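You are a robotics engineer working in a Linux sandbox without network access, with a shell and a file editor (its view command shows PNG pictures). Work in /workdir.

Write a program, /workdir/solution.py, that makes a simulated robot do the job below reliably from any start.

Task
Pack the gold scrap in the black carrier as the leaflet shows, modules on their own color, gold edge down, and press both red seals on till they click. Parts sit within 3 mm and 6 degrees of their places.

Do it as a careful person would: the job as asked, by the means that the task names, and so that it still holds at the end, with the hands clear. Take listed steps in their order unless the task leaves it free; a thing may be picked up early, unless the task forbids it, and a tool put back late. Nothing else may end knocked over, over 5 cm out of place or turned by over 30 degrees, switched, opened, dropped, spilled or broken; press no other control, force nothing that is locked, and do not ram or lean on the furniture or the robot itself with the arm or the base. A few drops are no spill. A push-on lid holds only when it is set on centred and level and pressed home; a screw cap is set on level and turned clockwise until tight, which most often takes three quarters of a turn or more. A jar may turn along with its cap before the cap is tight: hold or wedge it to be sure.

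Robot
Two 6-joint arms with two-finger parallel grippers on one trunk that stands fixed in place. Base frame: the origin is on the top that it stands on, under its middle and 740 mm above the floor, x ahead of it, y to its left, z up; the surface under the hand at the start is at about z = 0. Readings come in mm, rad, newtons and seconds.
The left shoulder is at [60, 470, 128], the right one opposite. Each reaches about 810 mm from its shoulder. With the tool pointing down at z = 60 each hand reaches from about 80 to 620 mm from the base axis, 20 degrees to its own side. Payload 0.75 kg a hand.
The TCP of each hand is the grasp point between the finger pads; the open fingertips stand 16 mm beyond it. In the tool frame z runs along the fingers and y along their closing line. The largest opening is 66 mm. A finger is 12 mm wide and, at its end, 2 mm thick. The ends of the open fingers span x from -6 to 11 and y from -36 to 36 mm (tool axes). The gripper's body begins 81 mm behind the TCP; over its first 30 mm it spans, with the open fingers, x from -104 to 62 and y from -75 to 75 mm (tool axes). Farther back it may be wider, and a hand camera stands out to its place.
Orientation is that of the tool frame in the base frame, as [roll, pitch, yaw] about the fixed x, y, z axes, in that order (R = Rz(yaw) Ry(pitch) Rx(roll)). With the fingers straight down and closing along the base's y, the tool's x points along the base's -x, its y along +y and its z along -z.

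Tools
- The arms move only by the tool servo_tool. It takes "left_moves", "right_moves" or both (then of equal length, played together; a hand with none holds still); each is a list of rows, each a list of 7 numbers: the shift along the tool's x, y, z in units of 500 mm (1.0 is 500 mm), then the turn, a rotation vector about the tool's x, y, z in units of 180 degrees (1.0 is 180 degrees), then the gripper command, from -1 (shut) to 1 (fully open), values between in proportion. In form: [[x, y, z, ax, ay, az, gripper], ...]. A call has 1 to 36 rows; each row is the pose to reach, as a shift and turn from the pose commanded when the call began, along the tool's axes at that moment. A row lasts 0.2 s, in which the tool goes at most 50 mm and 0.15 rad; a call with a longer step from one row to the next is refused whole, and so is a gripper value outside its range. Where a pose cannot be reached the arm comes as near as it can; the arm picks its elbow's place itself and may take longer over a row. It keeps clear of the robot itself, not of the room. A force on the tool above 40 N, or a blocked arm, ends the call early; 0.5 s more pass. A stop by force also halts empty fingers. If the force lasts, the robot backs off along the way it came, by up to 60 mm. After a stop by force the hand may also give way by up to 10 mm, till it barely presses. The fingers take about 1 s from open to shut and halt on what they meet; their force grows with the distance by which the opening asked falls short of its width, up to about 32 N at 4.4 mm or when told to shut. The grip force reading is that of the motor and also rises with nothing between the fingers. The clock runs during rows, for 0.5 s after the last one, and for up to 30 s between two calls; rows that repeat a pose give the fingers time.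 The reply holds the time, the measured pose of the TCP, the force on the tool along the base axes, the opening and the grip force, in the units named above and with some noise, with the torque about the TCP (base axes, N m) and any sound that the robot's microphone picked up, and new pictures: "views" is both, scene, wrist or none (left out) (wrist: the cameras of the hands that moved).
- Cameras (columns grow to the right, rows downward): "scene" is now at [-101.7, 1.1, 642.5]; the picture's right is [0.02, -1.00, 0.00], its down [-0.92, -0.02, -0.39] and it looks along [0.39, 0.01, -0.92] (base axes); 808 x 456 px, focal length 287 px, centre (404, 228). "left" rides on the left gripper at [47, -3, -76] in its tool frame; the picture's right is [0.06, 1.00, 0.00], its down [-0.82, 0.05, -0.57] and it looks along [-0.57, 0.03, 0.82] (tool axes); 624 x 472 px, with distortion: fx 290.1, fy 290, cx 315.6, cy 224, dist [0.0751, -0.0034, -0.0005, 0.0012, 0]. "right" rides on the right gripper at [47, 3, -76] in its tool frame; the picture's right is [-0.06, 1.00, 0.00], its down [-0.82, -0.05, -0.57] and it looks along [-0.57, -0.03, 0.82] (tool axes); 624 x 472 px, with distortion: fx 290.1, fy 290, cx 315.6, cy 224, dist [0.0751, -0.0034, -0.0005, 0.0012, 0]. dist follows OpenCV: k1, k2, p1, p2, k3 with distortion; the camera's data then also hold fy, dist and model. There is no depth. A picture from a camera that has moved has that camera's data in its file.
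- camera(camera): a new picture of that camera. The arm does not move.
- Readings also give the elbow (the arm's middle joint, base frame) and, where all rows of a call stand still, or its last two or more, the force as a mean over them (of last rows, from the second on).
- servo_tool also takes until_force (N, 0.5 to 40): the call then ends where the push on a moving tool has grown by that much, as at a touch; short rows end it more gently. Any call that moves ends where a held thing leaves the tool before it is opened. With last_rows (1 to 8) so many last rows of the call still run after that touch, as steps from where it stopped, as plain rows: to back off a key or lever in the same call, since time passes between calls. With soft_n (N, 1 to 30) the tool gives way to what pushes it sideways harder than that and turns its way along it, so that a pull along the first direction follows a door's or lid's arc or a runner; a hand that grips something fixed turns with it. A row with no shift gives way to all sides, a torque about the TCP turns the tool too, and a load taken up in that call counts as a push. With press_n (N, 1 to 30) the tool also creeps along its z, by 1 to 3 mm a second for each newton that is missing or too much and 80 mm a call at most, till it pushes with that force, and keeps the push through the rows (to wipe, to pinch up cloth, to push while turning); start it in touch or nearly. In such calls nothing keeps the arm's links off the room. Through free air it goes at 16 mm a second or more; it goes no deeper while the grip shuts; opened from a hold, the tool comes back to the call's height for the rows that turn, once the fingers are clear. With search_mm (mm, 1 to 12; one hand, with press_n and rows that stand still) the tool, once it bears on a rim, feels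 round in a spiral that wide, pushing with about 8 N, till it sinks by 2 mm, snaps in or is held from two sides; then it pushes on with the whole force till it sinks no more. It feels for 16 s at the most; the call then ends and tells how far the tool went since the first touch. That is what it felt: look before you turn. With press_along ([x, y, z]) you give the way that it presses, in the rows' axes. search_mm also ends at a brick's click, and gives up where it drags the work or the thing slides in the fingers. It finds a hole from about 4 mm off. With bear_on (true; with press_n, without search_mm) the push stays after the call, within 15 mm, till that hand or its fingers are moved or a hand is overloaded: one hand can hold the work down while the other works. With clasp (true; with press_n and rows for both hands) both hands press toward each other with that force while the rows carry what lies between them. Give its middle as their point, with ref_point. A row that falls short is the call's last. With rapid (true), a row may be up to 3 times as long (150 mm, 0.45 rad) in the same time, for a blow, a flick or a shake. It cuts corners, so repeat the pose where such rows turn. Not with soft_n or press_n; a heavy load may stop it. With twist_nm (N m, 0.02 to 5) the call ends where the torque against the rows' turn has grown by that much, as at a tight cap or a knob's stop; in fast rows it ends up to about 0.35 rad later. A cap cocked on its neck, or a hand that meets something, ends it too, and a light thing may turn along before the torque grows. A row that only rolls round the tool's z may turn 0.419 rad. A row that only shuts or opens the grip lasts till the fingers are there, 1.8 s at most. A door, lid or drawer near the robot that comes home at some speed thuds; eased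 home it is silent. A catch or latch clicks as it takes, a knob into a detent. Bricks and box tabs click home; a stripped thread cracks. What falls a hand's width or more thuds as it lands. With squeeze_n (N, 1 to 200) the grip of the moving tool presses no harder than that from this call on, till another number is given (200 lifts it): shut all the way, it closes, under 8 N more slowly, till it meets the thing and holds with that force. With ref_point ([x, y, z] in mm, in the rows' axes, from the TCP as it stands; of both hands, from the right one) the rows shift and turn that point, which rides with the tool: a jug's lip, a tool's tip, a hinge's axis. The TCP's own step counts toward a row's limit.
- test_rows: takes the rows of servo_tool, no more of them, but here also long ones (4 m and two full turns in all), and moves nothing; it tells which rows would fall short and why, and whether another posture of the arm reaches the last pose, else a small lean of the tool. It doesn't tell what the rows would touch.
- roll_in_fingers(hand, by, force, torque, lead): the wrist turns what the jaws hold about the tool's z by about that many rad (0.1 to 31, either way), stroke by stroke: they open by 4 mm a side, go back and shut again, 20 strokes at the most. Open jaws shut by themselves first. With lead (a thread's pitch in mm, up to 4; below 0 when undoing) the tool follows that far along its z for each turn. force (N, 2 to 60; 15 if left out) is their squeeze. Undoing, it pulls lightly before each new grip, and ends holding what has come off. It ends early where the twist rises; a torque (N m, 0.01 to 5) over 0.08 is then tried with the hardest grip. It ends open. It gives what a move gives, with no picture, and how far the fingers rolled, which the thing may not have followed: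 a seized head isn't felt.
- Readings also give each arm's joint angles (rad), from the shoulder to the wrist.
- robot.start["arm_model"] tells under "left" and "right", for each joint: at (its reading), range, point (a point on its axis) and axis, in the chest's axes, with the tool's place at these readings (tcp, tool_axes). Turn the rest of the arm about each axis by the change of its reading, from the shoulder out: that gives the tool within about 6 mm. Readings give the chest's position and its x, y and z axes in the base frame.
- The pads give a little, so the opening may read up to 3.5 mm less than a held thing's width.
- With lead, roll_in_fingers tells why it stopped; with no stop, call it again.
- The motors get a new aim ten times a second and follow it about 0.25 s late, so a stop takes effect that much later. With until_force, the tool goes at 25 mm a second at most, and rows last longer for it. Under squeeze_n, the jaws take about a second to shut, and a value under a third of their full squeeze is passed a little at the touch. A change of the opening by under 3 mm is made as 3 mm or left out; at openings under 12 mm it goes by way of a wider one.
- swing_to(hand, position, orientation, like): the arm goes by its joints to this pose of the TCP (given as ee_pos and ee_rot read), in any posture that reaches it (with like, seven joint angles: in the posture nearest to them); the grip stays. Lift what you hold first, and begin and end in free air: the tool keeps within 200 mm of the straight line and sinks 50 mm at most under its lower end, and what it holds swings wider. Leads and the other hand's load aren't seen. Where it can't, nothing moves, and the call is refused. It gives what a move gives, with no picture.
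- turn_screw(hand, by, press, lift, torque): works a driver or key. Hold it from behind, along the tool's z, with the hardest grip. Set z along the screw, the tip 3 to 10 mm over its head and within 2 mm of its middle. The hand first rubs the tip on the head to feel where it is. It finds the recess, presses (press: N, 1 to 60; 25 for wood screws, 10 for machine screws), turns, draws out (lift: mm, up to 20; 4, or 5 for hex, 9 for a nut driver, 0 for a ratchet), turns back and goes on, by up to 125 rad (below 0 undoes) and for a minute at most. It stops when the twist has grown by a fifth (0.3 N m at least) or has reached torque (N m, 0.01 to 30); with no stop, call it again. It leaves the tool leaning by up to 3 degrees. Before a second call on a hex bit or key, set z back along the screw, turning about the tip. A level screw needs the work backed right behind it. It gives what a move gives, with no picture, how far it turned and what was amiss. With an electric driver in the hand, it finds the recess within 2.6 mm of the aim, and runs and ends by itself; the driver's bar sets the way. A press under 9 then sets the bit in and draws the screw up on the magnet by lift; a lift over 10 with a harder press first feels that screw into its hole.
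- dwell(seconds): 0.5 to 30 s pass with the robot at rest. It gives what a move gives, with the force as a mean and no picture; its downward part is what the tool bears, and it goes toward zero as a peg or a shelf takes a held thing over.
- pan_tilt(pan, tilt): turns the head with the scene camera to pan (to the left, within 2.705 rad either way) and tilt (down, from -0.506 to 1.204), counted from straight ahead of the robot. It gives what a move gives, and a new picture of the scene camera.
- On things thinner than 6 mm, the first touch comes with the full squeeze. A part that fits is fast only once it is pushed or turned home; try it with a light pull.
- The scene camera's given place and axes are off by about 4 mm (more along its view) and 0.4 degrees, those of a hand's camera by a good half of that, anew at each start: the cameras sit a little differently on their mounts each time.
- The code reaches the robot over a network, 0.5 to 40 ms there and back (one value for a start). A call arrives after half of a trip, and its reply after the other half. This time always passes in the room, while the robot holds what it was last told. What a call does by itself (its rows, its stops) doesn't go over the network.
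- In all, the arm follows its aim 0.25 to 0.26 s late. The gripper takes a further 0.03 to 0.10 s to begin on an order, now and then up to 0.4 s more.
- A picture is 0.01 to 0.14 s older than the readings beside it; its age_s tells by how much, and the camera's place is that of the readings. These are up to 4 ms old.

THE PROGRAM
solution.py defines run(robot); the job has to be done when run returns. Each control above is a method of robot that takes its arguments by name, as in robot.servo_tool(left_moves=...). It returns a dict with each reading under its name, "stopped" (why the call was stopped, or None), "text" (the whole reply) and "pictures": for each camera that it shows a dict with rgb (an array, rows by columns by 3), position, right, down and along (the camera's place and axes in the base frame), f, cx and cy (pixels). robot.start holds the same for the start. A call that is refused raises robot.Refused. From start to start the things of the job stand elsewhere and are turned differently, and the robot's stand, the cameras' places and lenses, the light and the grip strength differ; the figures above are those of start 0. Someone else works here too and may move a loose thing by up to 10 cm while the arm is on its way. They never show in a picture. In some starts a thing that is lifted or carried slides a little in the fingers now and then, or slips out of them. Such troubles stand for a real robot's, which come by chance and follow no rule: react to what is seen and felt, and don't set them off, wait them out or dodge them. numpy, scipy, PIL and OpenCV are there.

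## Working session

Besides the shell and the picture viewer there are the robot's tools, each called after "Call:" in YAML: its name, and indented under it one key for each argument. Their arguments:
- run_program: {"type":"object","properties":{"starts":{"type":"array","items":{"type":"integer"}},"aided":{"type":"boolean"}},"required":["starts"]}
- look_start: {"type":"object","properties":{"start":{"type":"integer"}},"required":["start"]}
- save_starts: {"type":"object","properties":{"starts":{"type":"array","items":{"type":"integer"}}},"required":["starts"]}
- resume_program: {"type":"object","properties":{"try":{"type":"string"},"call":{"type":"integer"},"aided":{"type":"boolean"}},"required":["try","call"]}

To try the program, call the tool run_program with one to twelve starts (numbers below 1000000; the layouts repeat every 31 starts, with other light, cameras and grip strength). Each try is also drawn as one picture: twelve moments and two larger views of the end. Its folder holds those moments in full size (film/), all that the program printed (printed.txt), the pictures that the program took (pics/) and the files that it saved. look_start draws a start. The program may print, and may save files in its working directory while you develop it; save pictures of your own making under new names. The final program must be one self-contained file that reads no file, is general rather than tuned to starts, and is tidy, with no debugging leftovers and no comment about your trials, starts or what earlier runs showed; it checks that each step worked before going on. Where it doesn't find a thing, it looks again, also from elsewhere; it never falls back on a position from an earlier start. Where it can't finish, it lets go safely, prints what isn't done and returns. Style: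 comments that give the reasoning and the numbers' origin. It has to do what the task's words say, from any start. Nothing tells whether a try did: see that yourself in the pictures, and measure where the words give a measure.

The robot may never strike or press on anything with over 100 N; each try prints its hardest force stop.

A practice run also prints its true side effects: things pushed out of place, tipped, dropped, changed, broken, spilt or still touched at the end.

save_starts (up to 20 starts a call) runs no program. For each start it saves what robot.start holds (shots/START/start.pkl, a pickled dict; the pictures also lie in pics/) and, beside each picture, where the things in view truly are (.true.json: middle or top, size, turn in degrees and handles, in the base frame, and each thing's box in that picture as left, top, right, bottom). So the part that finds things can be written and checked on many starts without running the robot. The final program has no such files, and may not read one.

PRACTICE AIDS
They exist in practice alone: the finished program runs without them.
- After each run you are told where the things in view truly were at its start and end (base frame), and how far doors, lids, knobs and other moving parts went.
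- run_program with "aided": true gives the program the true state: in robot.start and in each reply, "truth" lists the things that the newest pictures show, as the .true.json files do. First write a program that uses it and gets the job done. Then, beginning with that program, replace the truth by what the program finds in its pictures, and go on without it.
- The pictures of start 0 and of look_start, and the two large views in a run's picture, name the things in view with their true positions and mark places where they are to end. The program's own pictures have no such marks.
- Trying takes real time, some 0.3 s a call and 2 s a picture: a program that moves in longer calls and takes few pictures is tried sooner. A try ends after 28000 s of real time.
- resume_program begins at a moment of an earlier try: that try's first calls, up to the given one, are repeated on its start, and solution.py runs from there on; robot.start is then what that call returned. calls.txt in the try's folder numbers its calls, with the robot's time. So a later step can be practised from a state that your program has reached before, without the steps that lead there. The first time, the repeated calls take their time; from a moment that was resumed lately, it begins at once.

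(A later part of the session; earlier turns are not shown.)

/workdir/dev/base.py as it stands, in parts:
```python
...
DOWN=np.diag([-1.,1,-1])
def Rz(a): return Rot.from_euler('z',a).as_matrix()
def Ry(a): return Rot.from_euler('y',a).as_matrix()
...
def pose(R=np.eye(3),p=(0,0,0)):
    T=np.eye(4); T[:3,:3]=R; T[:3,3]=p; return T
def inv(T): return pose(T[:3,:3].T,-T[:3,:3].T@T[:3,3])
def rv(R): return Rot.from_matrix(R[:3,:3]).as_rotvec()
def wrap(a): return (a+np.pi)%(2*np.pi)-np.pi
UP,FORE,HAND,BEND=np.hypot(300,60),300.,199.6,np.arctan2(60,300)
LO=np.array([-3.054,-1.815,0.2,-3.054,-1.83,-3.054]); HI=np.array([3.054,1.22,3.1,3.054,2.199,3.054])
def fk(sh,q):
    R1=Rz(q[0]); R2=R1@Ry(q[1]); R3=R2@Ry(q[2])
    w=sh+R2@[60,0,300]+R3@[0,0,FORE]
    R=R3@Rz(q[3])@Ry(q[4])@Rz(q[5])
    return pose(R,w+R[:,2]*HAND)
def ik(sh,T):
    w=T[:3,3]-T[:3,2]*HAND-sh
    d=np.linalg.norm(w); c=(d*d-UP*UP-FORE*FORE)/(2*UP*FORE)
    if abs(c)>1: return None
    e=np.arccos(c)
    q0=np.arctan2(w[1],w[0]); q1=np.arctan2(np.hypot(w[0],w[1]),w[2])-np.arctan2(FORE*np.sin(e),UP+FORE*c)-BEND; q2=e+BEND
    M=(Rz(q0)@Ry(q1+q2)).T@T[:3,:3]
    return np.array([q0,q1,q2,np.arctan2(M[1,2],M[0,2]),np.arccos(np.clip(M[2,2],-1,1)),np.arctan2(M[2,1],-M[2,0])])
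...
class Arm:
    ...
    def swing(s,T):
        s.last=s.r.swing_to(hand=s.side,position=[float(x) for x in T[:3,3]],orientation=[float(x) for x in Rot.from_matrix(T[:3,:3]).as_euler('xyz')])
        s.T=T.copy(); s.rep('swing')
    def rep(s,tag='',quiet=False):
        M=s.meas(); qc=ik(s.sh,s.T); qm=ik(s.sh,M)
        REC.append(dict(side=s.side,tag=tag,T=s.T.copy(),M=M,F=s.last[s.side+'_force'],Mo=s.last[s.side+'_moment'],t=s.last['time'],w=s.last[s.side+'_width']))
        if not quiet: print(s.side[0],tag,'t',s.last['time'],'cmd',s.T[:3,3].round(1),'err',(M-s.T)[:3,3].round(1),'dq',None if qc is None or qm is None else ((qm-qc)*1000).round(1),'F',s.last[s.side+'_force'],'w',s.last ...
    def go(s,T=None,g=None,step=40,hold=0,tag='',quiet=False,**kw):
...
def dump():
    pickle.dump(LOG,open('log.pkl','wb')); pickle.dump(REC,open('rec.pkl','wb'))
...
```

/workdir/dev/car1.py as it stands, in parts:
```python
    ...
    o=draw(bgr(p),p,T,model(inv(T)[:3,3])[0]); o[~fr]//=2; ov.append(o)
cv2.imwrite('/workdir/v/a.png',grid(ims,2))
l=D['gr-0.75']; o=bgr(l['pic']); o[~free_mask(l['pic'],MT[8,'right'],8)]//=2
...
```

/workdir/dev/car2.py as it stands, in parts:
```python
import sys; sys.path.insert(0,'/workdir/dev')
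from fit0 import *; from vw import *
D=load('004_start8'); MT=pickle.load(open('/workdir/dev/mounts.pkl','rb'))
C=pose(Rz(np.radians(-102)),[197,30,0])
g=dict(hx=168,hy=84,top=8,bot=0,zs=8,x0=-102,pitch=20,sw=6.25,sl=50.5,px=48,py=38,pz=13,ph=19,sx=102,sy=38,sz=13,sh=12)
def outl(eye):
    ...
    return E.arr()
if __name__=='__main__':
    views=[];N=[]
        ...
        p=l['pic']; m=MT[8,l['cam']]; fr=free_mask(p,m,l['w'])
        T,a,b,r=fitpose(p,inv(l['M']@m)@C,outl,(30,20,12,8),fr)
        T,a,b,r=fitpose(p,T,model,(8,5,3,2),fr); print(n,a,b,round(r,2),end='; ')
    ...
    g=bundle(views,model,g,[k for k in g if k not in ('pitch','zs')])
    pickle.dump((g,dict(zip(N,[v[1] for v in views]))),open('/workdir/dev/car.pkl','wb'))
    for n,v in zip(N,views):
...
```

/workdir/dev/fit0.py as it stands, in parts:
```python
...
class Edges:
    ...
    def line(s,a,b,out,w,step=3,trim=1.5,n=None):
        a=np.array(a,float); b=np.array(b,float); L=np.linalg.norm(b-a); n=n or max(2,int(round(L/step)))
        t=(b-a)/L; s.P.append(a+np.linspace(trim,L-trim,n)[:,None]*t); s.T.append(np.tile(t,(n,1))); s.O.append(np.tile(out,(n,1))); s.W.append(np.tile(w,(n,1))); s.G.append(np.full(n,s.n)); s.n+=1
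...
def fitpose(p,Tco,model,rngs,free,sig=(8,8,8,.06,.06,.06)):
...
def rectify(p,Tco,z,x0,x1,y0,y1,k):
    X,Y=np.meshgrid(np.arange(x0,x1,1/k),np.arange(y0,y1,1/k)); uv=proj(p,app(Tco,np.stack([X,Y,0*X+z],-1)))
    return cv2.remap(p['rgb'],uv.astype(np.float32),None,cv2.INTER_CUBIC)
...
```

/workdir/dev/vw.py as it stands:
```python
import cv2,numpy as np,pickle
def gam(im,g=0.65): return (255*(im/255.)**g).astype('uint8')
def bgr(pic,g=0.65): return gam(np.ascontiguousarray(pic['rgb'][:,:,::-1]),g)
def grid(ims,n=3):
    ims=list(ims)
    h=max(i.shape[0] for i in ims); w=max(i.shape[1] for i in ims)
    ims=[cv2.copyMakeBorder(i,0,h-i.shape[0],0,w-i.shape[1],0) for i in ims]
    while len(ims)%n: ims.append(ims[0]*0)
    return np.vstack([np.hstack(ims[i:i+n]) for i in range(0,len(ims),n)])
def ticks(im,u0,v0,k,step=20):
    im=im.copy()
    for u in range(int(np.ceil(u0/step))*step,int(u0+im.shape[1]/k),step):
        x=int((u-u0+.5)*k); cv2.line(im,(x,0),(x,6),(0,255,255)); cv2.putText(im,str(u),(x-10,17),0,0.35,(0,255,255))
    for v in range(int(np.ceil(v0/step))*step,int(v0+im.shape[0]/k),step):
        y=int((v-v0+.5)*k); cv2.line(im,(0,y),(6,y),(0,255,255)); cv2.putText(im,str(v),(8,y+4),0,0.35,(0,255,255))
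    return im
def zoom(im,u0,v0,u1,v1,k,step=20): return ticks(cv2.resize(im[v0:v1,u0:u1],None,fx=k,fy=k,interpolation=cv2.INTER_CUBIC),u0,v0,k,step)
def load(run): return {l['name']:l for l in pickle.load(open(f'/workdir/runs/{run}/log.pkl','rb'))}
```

```bash
cd /workdir; python3 - <<'EOF'
s=open('dev/car2.py').read()
s=s.replace("g=dict(hx=168,hy=84,top=8,bot=0,zs=8,x0=-102,pitch=20,sw=6.25,sl=50.5,px=48,py=38,pz=13,ph=19,sx=102,sy=38,sz=13,sh=12)",
"g=dict(hx=167.7,hy=83.7,top=6.8,bot=-.3,zs=8,x0=-99.75,pitch=20,sw=6.05,sl=50,px=48.25,py=38,pz=13.4,ph=18.5,sx=99.2,sy=38,sz=13.4,sh=11.5)\nOFF=dict(left=np.array([-16,5,0,40,-11,-10])/1e3,right=np.array([-4,-11,16,38,-24,46])/1e3)\ndef tool(l,OFF=OFF):\n    sh=np.array([60,470. if l['cam']=='left' else -470.,128]); return fk(sh,ik(sh,l['M'])+OFF[l['cam']])")
s=s.replace("T,a,b,r=fitpose(p,inv(l['M']@m)@C,outl,(30,20,12,8),fr)","T=inv(tool(l)@m)@C")
open('dev/car2.py','w').write(s)
EOF
python3 dev/car2.py | cut -c1-400
cat > dev/car3.py <<'EOF'
import sys; sys.path.insert(0,'/workdir/dev')
from car2 import *
g,TT=pickle.load(open('/workdir/dev/car.pkl','rb'))
def rect(n,O,U,V,u0,u1,v0,v1,k,step=5,gm=.6):
    F=pose(np.c_[U,V,np.cross(U,V)],O)
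    im=rectify(D[n]['pic'],TT[n]@F,0,u0,u1,v0,v1,k)[:,:,::-1].astype(float)
    lo,hi=np.percentile(im,[1,92]); im=np.clip((im-lo)/(hi-lo),0,1)**gm*255
    im=ticks(im.astype('uint8'),u0+.5,v0+.5,k,step); cv2.putText(im,n,(40,40),0,.6,(0,255,0)); return im
X,Y,Z=np.eye(3)
if __name__=='__main__':
    ims=[rect('cr3',[152,0,0],Y,-Z,-20,20,-35,5,10),rect('cr7',[152,0,0],(Y*.31+X*-.95)*-1,-Z,-20,20,-35,5,10),rect('cr2',[12,0,0],Y,-Z,-20,20,-58,-18,10),rect('cr1',[12,0,0],Y,-Z,-20,20,-58,-18,10),
     rect('cr4',[0,56,0],X,-Z,-30,10,-35,5,10),rect('cl3',[0,56,0],X,-Z,-80,-40,-35,5,10),rect('cl4',[0,-72,0],X,-Z,-115,-75,-35,5,10),rect('cl10',[0,0,24],X,Y,-115,-75,-85,-45,10),
     rect('cr1',[0,0,20],X,Y,105,145,0,40,10),rect('cr1',[0,0,20],X,Y,105,145,-40,0,10),rect('cr9',[0,0,20],X,Y,60,100,-30,10,10),rect('cr3',[118,0,0],Y,-Z,10,50,-35,5,10)]
    cv2.imwrite('/workdir/v/a.png',grid(ims,4))
EOF
python3 dev/car3.py
```

```text
cl0 504 553 0.12; cl1 597 598 0.12; cl2 393 433 0.12; cl3 315 351 0.13; cl4 384 476 0.13; cl5 336 367 0.13; cl6 414 444 0.15; cl7 571 575 0.11; cl8 585 627 0.29; cl9 424 498 0.23; cl10 209 234 0.11; cl11 397 404 0.16; cl12 319 323 0.1; cl13 393 400 0.15; cl14 405 441 0.15; cr0 633 637 0.08; cr1 543 558 0.09; cr2 574 626 0.17; cr3 412 621 0.23; cr4 258 285 0.07; cr5 164 170 0.08; cr6 246 277 0.09; 
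hy=83.70(0.02) top=6.77(0.04) bot=-0.01(0.09) x0=-99.78(0.05) pitch=20.00(0.01) sw=6.05(0.01) sl=50.03(0.02) px=48.18(0.04) py=38.01(0.02) pz=13.44(0.03) ph=18.50(0.01) sx=99.15(0.04) sy=38.02(0.02) sz=13.48(0.04) sh=11.45(0.01)
median r [0.13, 0.12, 0.12, 0.13, 0.12, 0.13, 0.15, 0.12, 0.3, 0.24, 0.11, 0.15, 0.1, 0.15, 0.14, 0.08, 0.08, 0.17, 0.22, 0.06, 0.07, 0.09, 0.11, 0.08, 0.08]
hx=167.71(0.06) hy=83.70(0.03) top=6.78(0.04) bot=-0.01(0.09) x0=-99.80(0.04) sw=6.05(0.01) sl=50.03(0.02) px=48.19(0.04) py=38.02(0.02) pz=13.44(0.03) ph=18.50(0.01) sx=99.16(0.04) sy=38.02(0.02) sz=13.48(0.04) sh=11.45(0.01)
median r [0.13, 0.12, 0.12, 0.13, 0.12, 0.13, 0.15, 0.12, 0.3, 0.24, 0.12, 0.15, 0.1, 0.15, 0.14, 0.08, 0.08, 0.17, 0.22, 0.06, 0.07, 0.09, 0.12, 0.08, 0.08]
cl0 [-0.3 -1.7 -3.3] [-0.36 -2.5  -0.77] [-22.   2.   9.  44. -18. -15.] [-1.54  0.19  1.52 -0.    1.45 -1.32]
cl1 [ 2.3 -1.9 -2.1] [ 0.69 -1.95 -1.11] [-16.   8.  -3.  37.  -8.  -7.] [-1.14  0.1   1.74  0.    1.32  0.64]
cl2 [ 1.1 -1.5 -2.5] [ 0.1  -2.09 -1.44] [-17.   5.   3.  40. -15. -10.] [-1.31  0.19  1.84 -0.    1.11 -1.1 ]
cl3 [ 0.5 -2.7 -1.2] [ 0.08 -2.11 -1.59] [-18.   4.   3.  43. -14. -12.] [-1.29  0.21  1.83  0.17  1.03 -1.15]
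cl4 [-2.1 -4.4  0. ] [-0.57 -1.75 -2.08] [-19.   6.   5.  45. -12. -17.] [-1.66  0.13  2.05  0.63  1.   -1.8 ]
cl5 [ 1.4 -1.2 -3.3] [ 1.04 -2.16 -1.26] [-18.  10.  -7.  44.  -4. -14.] [-1.12  0.34  1.64 -0.14  1.28  2.27]
cl6 [ 0.7 -1.3 -3.2] [ 1.1  -1.37 -1.39] [-16.   9.  -5.  35.  -8.  -8.] [-0.82  0.13  1.97 -0.26  0.92  1.11]
cl7 [ 1.  -0.8 -2.2] [ 0.69 -1.72 -1.39] [-15.   6.  -1.  38.  -8.  -8.] [-1.08  0.11  1.97 -0.13  0.94  0.76]
cl8 [-0.5  0.8 -4.1] [ 1.81 -0.71 -1.56] [-21.   9.  -5.  40. -11. -15.] [-0.42 -0.21  2.45 -0.66  0.91  1.77]
cl9 [ 0.6 -5.1 -3.4] [ 0.07 -1.96 -1.27] [-39.  25.   6.  69. -42. -61.] [-1.11 -0.61  2.71  0.04  0.61 -0.08]
cl10 [ 2.3 -1.  -1.6] [ 0.21 -2.04 -1.52] [-16.   3.   4.  41. -15. -11.] [-1.2  -0.01  2.12  0.    1.04 -0.98]
cl11 [ 0.3 -1.6 -2.7] [ 0.46 -1.94 -1.33] [-16.   7.  -1.  38.  -9.  -7.] [-1.23  0.35  1.63 -0.05  1.1   0.56]
cl12 [ 1.  -1.5 -1.6] [ 0.57 -2.09 -1.36] [-18.   3.   2.  41. -13. -12.] [-1.09  0.24  1.78 -0.    1.13 -0.12]
cl13 [ 1.6 -2.6 -1.2] [ 0.77 -1.98 -1.26] [-16.   8.  -6.  38.  -4.  -9.] [-1.11  0.43  1.51  0.11  1.35  0.65]
cl14 [ 1.2 -0.7 -3.7] [ 0.37 -2.17 -1.22] [-16.   5.   2.  40. -14.  -9.] [-1.24  0.35  1.63 -0.16  1.26 -0.98]
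cr0 [-6.   2.1 -0.2] [ 1.63  1.67 -3.59] [ -3. -11.  15.  39. -23.  47.] [ 1.27  0.05  1.83 -0.    1.28 -0.08]
cr1 [-4.1  1.8  0.3] [ 1.47  1.59 -3.8 ] [ -5.  -9.  14.  38. -22.  44.] [ 1.29  0.34  1.69  0.    1.12 -0.07]
cr2 [-3.6  0.9  1.1] [ 1.71  1.88 -4.06] [ -1. -12.  16.  35. -23.  49.] [ 1.26 -0.01  2.21  0.04  0.7  -0.13]
cr3 [-1.4 -0.4  2. ] [ 1.53  1.93 -4.24] [ 13. -17.  13. -22. -21. 115.] [ 1.18 -0.37  2.68  0.37  0.29 -0.51]
cr4 [-3.9  1.9  0.3] [ 1.57  1.41 -3.71] [ -4. -11.  18.  33. -27.  48.] [ 1.31  0.47  1.47 -0.    1.21  1.5 ]
cr5 [-4.7  2.   0. ] [ 1.57  1.36 -3.89] [ -2. -10.  16.  34. -26.  49.] [ 1.3   0.31  1.75 -0.    1.1   1.5 ]
cr6 [-6.5  1.  -2.5] [ 1.26  1.77 -3.11] [ -1.   1.  -0.  34. -13.  49.] [ 1.71  0.33  1.54 -0.31  1.41  1.99]
cr7 [-6.8 -0.9 -1.4] [ 1.41  2.44 -3.52] [  5.  -6.   7.  35. -15.  53.] [ 1.66 -0.07  2.28 -0.44  0.81  1.43]
cr8 [-3.5  2.3  0.7] [ 1.33  1.55 -3.91] [ -5.  -9.  15.  37. -24.  46.] [ 1.24  0.38  1.61  0.1   1.16 -1.73]
cr9 [-4.3  2.6  0.7] [ 1.37  1.37 -3.91] [ -5. -12.  18.  39. -29.  45.] [1.29 0.39 1.58 0.13 1.28 0.73]
```

View /workdir/v/a.png

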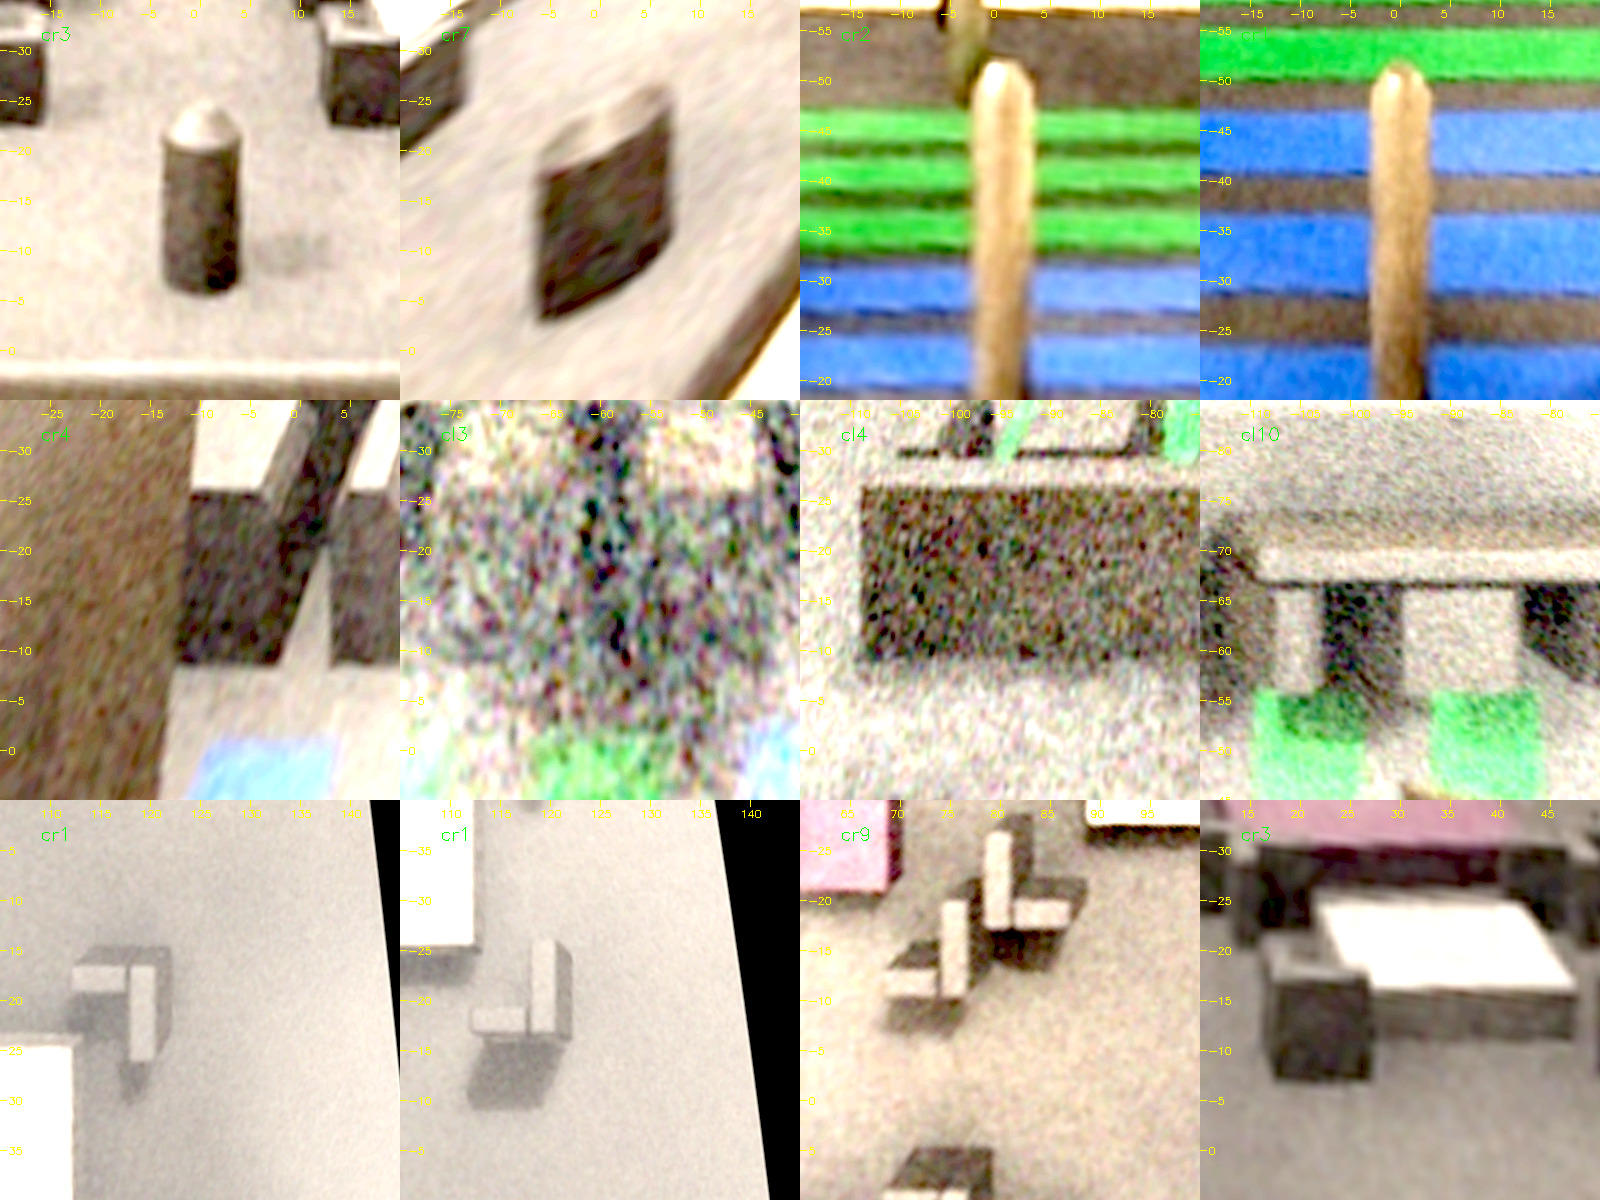

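```bash
cd /workdir; cat > dev/kin.py <<'EOF'
import sys; sys.path.insert(0,'/workdir/dev')
from car2 import *
import base
from scipy.optimize import least_squares
g,TT=pickle.load(open('/workdir/dev/car.pkl','rb'))
# link lengths from the model
d0=pickle.load(open('/workdir/shots/0/start.pkl','rb'))
for s in range(3):
  m=pickle.load(open(f'/workdir/shots/{s}/start.pkl','rb'))['arm_model']
  for side in m:
    P=np.array(m[side]['point']); print(np.linalg.norm(P[3]-P[1]),np.linalg.norm(P[5]-P[3]),np.linalg.norm(m[side]['tcp']-P[5]),np.array(m[side]['tool_axes'])@(m[side]['tcp']-P[5]))
REC=pickle.load(open('/workdir/runs/004_start8/rec.pkl','rb')); R={r['tag']:r for r in REC}
def torque(q):
    # gravity torque per joint for rough masses (kg) at the links' middles
    def U(q):
        R2=Rz(q[0])@Ry(q[1]); R3=R2@Ry(q[2]); e=R2@[60,0,300]; w=e+R3@[0,0,300]; R=R3@Rz(q[3])@Ry(q[4])@Rz(q[5])
        return 9.81e-3*(0.8*e[2]*.7+0.75*(e+R3@[0,0,130])[2]+0.75*(w+R@[-5,0,75])[2])
    return -np.array([(U(q+1e-5*e)-U(q))/1e-5 for e in np.eye(6)])
for side in ('left','right'):
    N=[n for n in TT if D[n]['cam']==side]; sh=np.array([60,470. if side=='left' else -470.,128])
    Q=[ik(sh,D[n]['M']) for n in N]; Tq=[torque(q) for q in Q]; E=[ik(sh,R[n]['T'])-q for n,q in zip(N,Q)]
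    for mode in ('off','off+g','off+g+z','off+g+z+e'):
        def res(x):
            Cc=pose(Rz(x[2]),[x[0],x[1],x[3] if 'z' in mode else 0])@C; r=[]
            for n,q,t,e in zip(N,Q,Tq,E):
                dq=x[4:10]+('g' in mode)*x[10:16]*t+('e' in mode)*x[16]*np.clip(e,-.006,.006)
                Dl=inv(fk(sh,q+dq))@Cc@inv(TT[n])@inv(MT[8,side]); r.append(np.r_[Dl[:3,3],rv(Dl)*200])
            return np.r_[np.concatenate(r),x[:2]*.1,x[2]*20,x[3]*.05,x[4:10]*2,x[10:16]*10,x[16]*.1]
        s=least_squares(res,np.zeros(17)); r=s.fun[:6*len(N)].reshape(-1,6)
        print(side,mode,'rms',r.std(0),'max',abs(r).max(0),'\n    C',s.x[:4],'off',s.x[4:10]*1e3,'g',s.x[10:16]*1e3,s.x[16].round(2))
print(np.array(Tq))
EOF
python3 dev/kin.py
```

```text
305.86050742127526 300.02781537717465 199.6617389486529 [  0.12   0.05 199.66]
305.8616190371064 300.0504790864364 199.7281652646917 [  0.13  -0.04 199.73]
305.8896859980735 300.00941651888195 199.73817862391758 [  0.07  -0.   199.74]
305.88635144445396 300.0320982828337 199.76020624739053 [  0.14  -0.01 199.76]
305.88352358373277 300.02008266114456 199.75132039613658 [  0.06   0.   199.74]
305.8648230836622 299.9783492187394 199.73367267438906 [  0.09   0.08 199.73]
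left off rms [0.71 0.85 0.89 0.53 0.54 0.28] max [1.74 2.83 3.14 1.14 1.61 0.91] 
    C [-0.16  0.79  0.   -0.  ] off [-16.61   1.76   5.99  39.09 -13.33 -13.01] g [0. 0. 0. 0. 0. 0.] 0.0
left off+g rms [0.66 0.78 0.75 0.54 0.46 0.29] max [1.6  2.45 2.45 1.14 1.08 0.96] 
    C [-0.07  0.98  0.   -0.  ] off [-16.25   4.71 -18.99  39.16 -13.35 -12.  ] g [ -0.    -0.59   8.86   1.76 -34.7   -0.01] 0.0
left off+g+z rms [0.66 0.79 0.74 0.51 0.44 0.34] max [1.51 2.47 2.33 1.06 1.06 0.92] 
    C [-0.05  0.87  0.    1.15] off [-16.31   2.47 -16.9   39.14  -9.89 -11.7 ] g [  0.    -0.37   7.25   2.4  -30.93   0.44] 0.0
left off+g+z+e rms [0.67 0.78 0.73 0.51 0.44 0.34] max [1.53 2.46 2.32 1.04 1.07 0.89] 
    C [-0.04  0.9   0.    1.06] off [-16.28   2.73 -17.09  39.14 -10.15 -11.56] g [  0.    -0.38   7.38   2.87 -31.02   0.56] 0.03
right off rms [0.2  0.25 0.18 0.19 0.37 0.15] max [0.47 0.53 0.42 0.68 0.88 0.35] 
    C [0.89 0.24 0.01 0.  ] off [ -5.89  -2.87   4.24  35.95 -20.3   34.12] g [0. 0. 0. 0. 0. 0.] 0.0
right off+g rms [0.17 0.17 0.14 0.27 0.35 0.13] max [0.48 0.3  0.26 0.58 0.82 0.24] 
    C [ 0.85  0.64  0.01 -0.  ] off [ -5.77  -2.71   3.85  36.39 -20.19  34.01] g [-0.    0.16 -0.42 -7.94 11.59 -0.43] 0.0
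right off+g+z rms [0.17 0.18 0.11 0.27 0.32 0.1 ] max [0.46 0.32 0.19 0.59 0.81 0.18] 
    C [ 0.84  0.57  0.01 -0.67] off [ -5.72  -1.08   2.95  36.33 -22.13  34.22] g [-0.    0.01  0.35 -8.22 10.57 -0.5 ] 0.0
right off+g+z+e rms [0.17 0.18 0.12 0.27 0.32 0.1 ] max [0.46 0.33 0.2  0.59 0.8  0.18] 
    C [ 0.84  0.57  0.01 -0.68] off [ -5.71  -1.04   2.45  36.34 -22.17  34.24] g [-0.   -0.    0.54 -8.34 10.85 -0.48] 0.01
[[-0.    4.55  3.04 -0.    0.03  0.  ]
 [-0.    6.04  2.87 -0.    0.03  0.  ]
 [-0.    3.87  2.74 -0.01  0.17 -0.  ]
 [-0.    1.59  2.67 -0.05  0.29  0.  ]
 [-0.    6.79  2.95  0.03 -0.   -0.  ]
 [ 0.    5.78  2.8   0.03 -0.   -0.  ]
 [-0.    6.07  2.93  0.19 -0.1  -0.  ]
 [-0.    3.44  2.63  0.16  0.04  0.  ]
 [-0.    6.25  2.89 -0.08 -0.01 -0.  ]
 [-0.    6.31  2.88 -0.04 -0.04  0.  ]]
```

```bash
cd /workdir; sed -i 's/300.,199.6,/300.,199.74,/; s/w=s.last\[s.side+._width.\]))$/w=s.last[s.side+"_width"],q=s.last[s.side+"_joint angles"]))/' dev/base.py; grep -n "REC.append" dev/base.py; cat dev/base.py > solution.py; cat >> solution.py <<'EOF'
def run(robot):
    L=Arm(robot,'left'); R=Arm(robot,'right')
    R.swing(pose(DOWN,[300,-450,220])); L.swing(pose(DOWN,[330,400,200]))
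    rng=np.random.default_rng(0)
    for A,bases in ((R,([300,-300,100],[250,20,100],[450,-250,100])),(L,([250,200,130],[300,0,100]))):
        for base in bases:
            A.go(pose(DOWN,base),tag='base',quiet=True)
            for i in range(4):
                A.last=robot.dwell(seconds=1); A.rep('dwell',True)
            for i in range(3): A.go(tag='still',quiet=True)
            q0=ik(A.sh,A.T); d=np.zeros(6)
            for i in range(45):
                d=np.clip(d+rng.normal(size=6)*rng.choice([.003,.01,.02])*[.6,1,1,.7,.7,.7],-.04,.04)
                A.go(fk(A.sh,q0+d),tag='rnd',quiet=True,hold=int(i%2))
        A.go(pose(DOWN,[300,A.sh[1],220]),quiet=True)
    dump()
EOF
```

```text
43:        REC.append(dict(side=s.side,tag=tag,T=s.T.copy(),M=M,F=s.last[s.side+'_force'],Mo=s.last[s.side+'_moment'],t=s.last['time'],w=s.last[s.side+"_width"],q=s.last[s.side+"_joint angles"]))
```

Call:
run_program:
  starts: [8,3]

```text
start 8: the program ran to its end; ended at 246 s after 269 calls; force stops 0; side effects: none; picture: runs/005_start8/film.png
truly, at the start (base frame, mm): shipping carrier middle [197.0, 30.0, 26.0], turned -102.0 degrees; memory module middle [285.0, -231.0, 23.0], turned -90.0 degrees; memory module middle [285.0, -309.0, 23.0], turned -90.0 degrees; memory module middle [285.0, -257.0, 23.0], turned -90.0 degrees; memory module middle [285.0, -335.0, 23.0], turned -90.0 degrees; memory module middle [285.0, -205.0, 23.0], turned -90.0 degrees; memory module middle [285.0, -283.0, 23.0], turned -90.0 degrees; large ceramic chip middle [435.0, -172.0, 20.0], turned -94.0 degrees; large ceramic chip middle [425.0, -312.0, 20.0], turned -92.0 degrees; small ceramic chip middle [430.0, -245.0, 20.0], turned -90.0 degrees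; small ceramic chip middle [436.0, -383.0, 20.0], turned -78.0 degrees; keeper bar middle [379.0, 119.0, 8.0], turned -76.0 degrees; carrier lid middle [330.0, 382.0, 37.0], turned -169.0 degrees; press seal middle [451.0, 4.0, 9.0], turned -109.0 degrees; press seal middle [633.0, -241.0, 9.0], turned -82.0 degrees; packing leaflet middle [619.0, 20.0, 133.0], turned -90.0 degrees
truly, at the end (base frame, mm): shipping carrier middle [197.0, 30.0, 26.0], turned -102.0 degrees; memory module middle [285.0, -231.0, 23.0], turned -90.0 degrees; memory module middle [285.0, -309.0, 23.0], turned -90.0 degrees; memory module middle [285.0, -257.0, 23.0], turned -90.0 degrees; memory module middle [285.0, -335.0, 23.0], turned -90.0 degrees; memory module middle [285.0, -205.0, 23.0], turned -90.0 degrees; memory module middle [285.0, -283.0, 23.0], turned -90.0 degrees; large ceramic chip middle [435.0, -172.0, 20.0], turned -94.0 degrees; large ceramic chip middle [425.0, -312.0, 20.0], turned -92.0 degrees; small ceramic chip middle [430.0, -245.0, 20.0], turned -90.0 degrees; small ceramic chip middle [436.0, -383.0, 20.0], turned -78.0 degrees; keeper bar middle [379.0, 119.0, 8.0], turned -76.0 degrees; carrier lid middle [330.0, 382.0, 37.0], turned -169.0 degrees; press seal middle [451.0, 4.0, 9.0], turned -109.0 degrees; press seal middle [633.0, -241.0, 9.0], turned -82.0 degrees; dead circuit board middle [650.0, -540.0, 8.0], turned -85.0 degrees
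r swing t 1.5 cmd [ 300. -450.  220.] err [ 1.   0.4 -3.8] dq [ 3.1 14.8  0.8 -2.2  0.7  4.7] F [1.4, 0.8, 1.3] w 66.0 0.0
l swing t 3.3 cmd [330. 400. 200.] err [ 0.4 -1.5 -4.6] dq [-5.8 15.5  0.9  1.3  0.5 -6.5] F [2.1, -0.7, 1.1] w 66.0 0.0

start 3: the program ran to its end; ended at 242 s after 269 calls; force stops 0; side effects: none; picture: runs/005_start3/film.png
truly, at the start (base frame, mm): shipping carrier middle [284.0, -33.0, 26.0], turned -97.0 degrees; memory module middle [285.0, -281.0, 23.0], turned -90.0 degrees; memory module middle [285.0, -359.0, 23.0], turned -90.0 degrees; memory module middle [285.0, -307.0, 23.0], turned -90.0 degrees; memory module middle [285.0, -385.0, 23.0], turned -90.0 degrees; memory module middle [285.0, -255.0, 23.0], turned -90.0 degrees; memory module middle [285.0, -333.0, 23.0], turned -90.0 degrees; large ceramic chip middle [430.0, -220.0, 20.0], turned -90.0 degrees; large ceramic chip middle [430.0, -365.0, 20.0], turned -90.0 degrees; small ceramic chip middle [433.0, -291.0, 20.0], turned -90.0 degrees; small ceramic chip middle [430.0, -430.0, 20.0], turned -90.0 degrees; keeper bar middle [426.0, 82.0, 8.0], turned -87.0 degrees; carrier lid middle [419.0, 274.0, 37.0], turned -1.0 degrees; press seal middle [436.0, -55.0, 9.0], turned 45.0 degrees; press seal middle [474.0, 131.0, 9.0], turned 68.0 degrees; packing leaflet middle [614.0, -87.0, 133.0], turned -93.0 degrees
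truly, at the end (base frame, mm): shipping carrier middle [284.0, -33.0, 26.0], turned -97.0 degrees; memory module middle [285.0, -281.0, 23.0], turned -90.0 degrees; memory module middle [285.0, -359.0, 23.0], turned -90.0 degrees; memory module middle [285.0, -307.0, 23.0], turned -90.0 degrees; memory module middle [285.0, -385.0, 23.0], turned -90.0 degrees; memory module middle [285.0, -255.0, 23.0], turned -90.0 degrees; memory module middle [285.0, -333.0, 23.0], turned -90.0 degrees; large ceramic chip middle [430.0, -220.0, 20.0], turned -90.0 degrees; large ceramic chip middle [430.0, -365.0, 20.0], turned -90.0 degrees; small ceramic chip middle [433.0, -291.0, 20.0], turned -90.0 degrees; small ceramic chip middle [430.0, -430.0, 20.0], turned -90.0 degrees; keeper bar middle [426.0, 82.0, 8.0], turned -87.0 degrees; carrier lid middle [419.0, 274.0, 37.0], turned -1.0 degrees; press seal middle [436.0, -55.0, 9.0], turned 45.0 degrees; press seal middle [474.0, 131.0, 9.0], turned 68.0 degrees; dead circuit board middle [650.0, -590.0, 8.0], turned -85.0 degrees
r swing t 1.5 cmd [ 300. -450.  220.] err [ 1.   1.4 -3. ] dq [ 5.6 14.8 -1.9 -0.2  3.2  4. ] F [2.0, 0.5, 1.6] w 66.0 0.1
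l swing t 3.6 cmd [330. 400. 200.] err [ 0.1 -1.9 -4.2] dq [-5.5 16.3 -1.1 -1.3  4.2 -1.8] F [2.3, -0.7, 1.4] w 66.0 0.1
```

```bash
cd /workdir; python3 -c "import matplotlib" ; cat > dev/fr.py <<'EOF'
import sys; sys.path.insert(0,'/workdir/dev')
from base import *
from vw import grid
def plot(xy,lim,title):
    im=np.full((230,300,3),255,np.uint8)
    f=lambda x,y:(int(150+x/lim[0]*145),int(115-y/lim[1]*110))
    for k in range(-40,41,10): cv2.line(im,f(-lim[0],k),f(lim[0],k),(220,)*3); cv2.line(im,f(k,-lim[1]),f(k,lim[1]),(220,)*3)
    cv2.line(im,f(-lim[0],0),f(lim[0],0),(0,)*3); cv2.line(im,f(0,-lim[1]),f(0,lim[1]),(0,)*3)
    for x,y,c in xy: cv2.circle(im,f(x,y),2,[(255,0,0),(0,0,255)][c],-1)
    cv2.putText(im,title,(3,12),0,.45,(0,100,0)); return im
R=pickle.load(open('/workdir/runs/005_start8/rec.pkl','rb'))
segs=[]
for r in R:
    sh=np.array([60,470. if r['side']=='left' else -470.,128]); q=np.array(r['q'])[[0,1,3,4,5,6]]
    if r['side']=='left': q=q*[-1,1,1,-1,1,-1]
    r['qr']=q; r['qc']=ik(sh,r['T']); r['qm']=ik(sh,r['M'])
    if r['tag']=='base': segs.append([])
    if r['tag'] in('base','dwell','still','rnd'): segs[-1].append(r)
print('ik-vs-joint',np.mean([r['qm']-r['qr'] for r in R],0)*1e3,np.std([r['qm']-r['qr'] for r in R],0)*1e3)
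ims=[]
for s in segs:
    for r in s[:8]: print(r['tag'],r['t'],((r['qr']-r['qc'])*1e3).round(0),(r['M']-r['T'])[:3,3].round(1))
    for j in range(6):
        ims.append(plot([((b['qc'][j]-a['qr'][j])*1e3,(b['qc'][j]-b['qr'][j])*1e3,i%2) for i,(a,b) in enumerate(zip(s[7:],s[8:]))],(45,30),f"{s[0]['side']} {s[0]['T'][:3,3]} j{j}"))
cv2.imwrite('/workdir/v/a.png',grid(ims,6))
EOF
python3 dev/fr.py
```

```text
ik-vs-joint [-0.07 -1.73  1.98  0.05 -0.6   0.21] [0.81 0.83 1.24 1.04 1.19 1.66]
base 4.8 [-0.  2.  4.  0.  3. -7.] [-1.2 -1.2 -1.2]
dwell 6.3 [-0.  7.  4.  0. -1. -5.] [-1.2 -0.7 -2.5]
dwell 7.9 [-0.  7.  4.  0. -1. -5.] [-1.3 -0.7 -2.6]
dwell 9.4 [-0.  7.  4.  0. -1. -5.] [-1.5 -0.7 -2.8]
dwell 10.9 [-0.  7.  5.  0. -1. -5.] [-1.6 -0.7 -3. ]
still 11.6 [ 2.  7.  5.  0. -1. -3.] [-1.6 -0.8 -3. ]
still 12.4 [ 2.  7.  5.  0. -1. -3.] [-1.7 -0.8 -3. ]
still 13.1 [ 2.  7.  5.  0. -1. -3.] [-1.7 -0.8 -3. ]
base 52.8 [ 0.  6. 24. -2. -7. -4.] [ -0.9  -5.1 -10. ]
dwell 54.3 [ 0. 11. 13. -2. -4. -2.] [-0.4 -3.6 -9.4]
dwell 55.8 [ 0. 13.  8. -2.  5. -2.] [-0.5 -3.8 -8.9]
dwell 57.4 [ 0. 13.  6. -2.  5. -2.] [-0.4 -3.6 -8.9]
dwell 58.9 [ 0. 14.  6. -2.  5. -2.] [-0.4 -3.4 -8.9]
still 59.6 [ 0. 14.  6. -2.  5. -2.] [-0.4 -3.3 -8.9]
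still 60.3 [ 0. 14.  6. -2.  5. -2.] [-0.4 -3.3 -8.9]
still 61.1 [ 0. 14.  4. -2.  5. -2.] [-0.4 -3.2 -8.9]
base 100.6 [ 3. 15. 18. -2. -1.  3.] [ -5.4  -2.2 -11. ]
dwell 102.1 [ 3. 15. 16. -2.  0.  1.] [ -5.3  -2.1 -10.5]
dwell 103.6 [ 3. 15. 14. -2.  0.  1.] [ -5.1  -2.  -10.6]
dwell 105.1 [ 3. 15. 14. -2.  0.  1.] [ -4.9  -1.9 -10.4]
dwell 106.7 [ 3. 15. 12. -2.  0.  1.] [ -4.8  -1.8 -10.2]
still 107.4 [ 3. 15. 12. -2.  0.  1.] [ -4.7  -1.7 -10.1]
still 108.1 [ 3. 15. 12. -2.  0.  3.] [ -4.7  -1.7 -10.1]
still 108.8 [ 3. 15. 12. -2.  0.  3.] [-4.7 -1.6 -9.8]
base 150.1 [ 2.  4. 20. -2. -0.  7.] [-3.6  5.4 -6.7]
dwell 151.6 [ 2.  5. 18. -2. -2.  5.] [-3.3  4.9 -6.8]
dwell 153.1 [ 2.  5. 18. -2. -2.  5.] [-3.1  4.6 -6.6]
dwell 154.7 [ 2.  5. 16. -2. -2.  5.] [-3.   4.4 -6.5]
dwell 156.2 [ 2.  7. 16. -2. -2.  5.] [-2.8  3.9 -6.2]
still 156.9 [ 2.  7. 15. -2. -2.  5.] [-2.7  3.8 -6.1]
still 157.6 [ 2.  7. 15. -2. -2.  5.] [-2.7  3.7 -6.1]
still 158.3 [ 2.  7. 15. -2. -2.  5.] [-2.6  3.6 -6. ]
base 197.4 [ 6.  1. 35. -0. -7.  8.] [ -1.    7.7 -10.6]
dwell 199.0 [ 5.  6. 23. -0. -2.  6.] [ -0.1   6.3 -10.1]
dwell 200.5 [ 5.  8. 21. -0. -2.  6.] [ -0.1   6.1 -10. ]
dwell 202.0 [ 5.  8. 21. -2. -2.  6.] [ -0.1   5.9 -10. ]
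dwell 203.6 [ 5.  8. 21. -2. -2.  6.] [ -0.1   5.8 -10. ]
still 204.3 [ 5.  8. 21. -2. -2.  6.] [ -0.1   5.7 -10. ]
still 205.0 [ 5.  8. 20. -2. -2.  6.] [ -0.2   5.7 -10.1]
still 205.7 [ 5.  8. 20. -2. -2.  6.] [ -0.2   5.6 -10.1]Traceback (most recent call last):
  File "<string>", line 1, in <module>
    import matplotlib
ModuleNotFoundError: No module named 'matplotlib'
```

View /workdir/v/a.png

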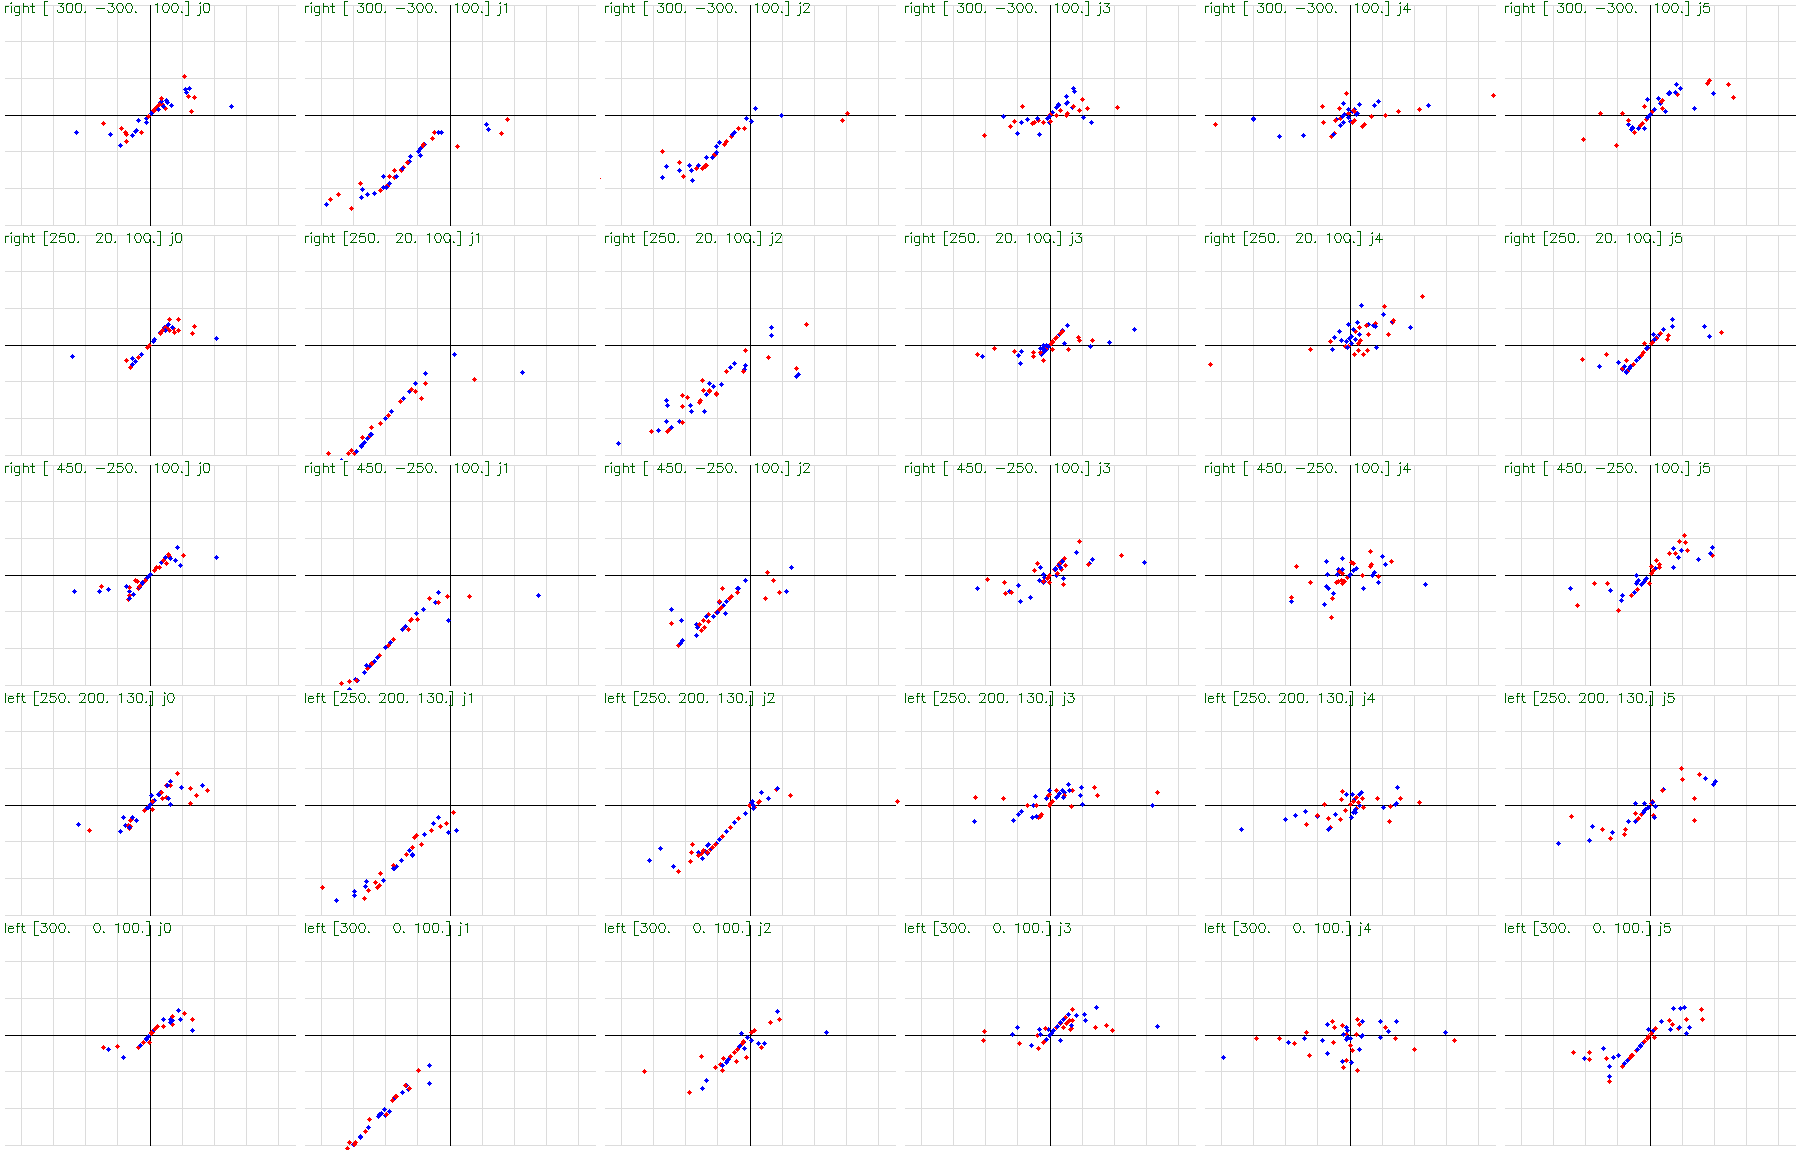

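```bash
cd /workdir; cat >> dev/base.py <<'EOF'
def jac(sh,q):
    T=fk(sh,q); J=[]
    for e in np.eye(6):
        U=fk(sh,q+1e-6*e); J.append(np.r_[(U-T)[:3,3],rv(U@inv(T))]/1e-6)
    return np.array(J).T
EOF
cat >> dev/fr.py <<'EOF'
ims=[]
for s in segs:
    sh=np.array([60,470. if s[0]['side']=='left' else -470.,128])
    for r in s: r['tau']=-jac(sh,r['qm']).T@np.r_[np.array(r['F'])/1e3,r['Mo']]
    for j in range(6):
        x=np.array([(b['qc'][j]-b['qm'][j])*1e3 for b in s]); y=np.array([b['tau'][j] for b in s]); c=np.polyfit(x,y,1)
        ims.append(plot([(a,b*[20,8,10,200,100,200][j],int(i<8)) for i,(a,b) in enumerate(zip(x,y))],(45,30),f"j{j} k={c[0]*1e3:.0f} res={np.std(y-np.polyval(c,x)):.3f}"))
cv2.imwrite('/workdir/v/a.png',grid(ims,6))
EOF
python3 dev/fr.py >/dev/null
```

```text
(no output)
```

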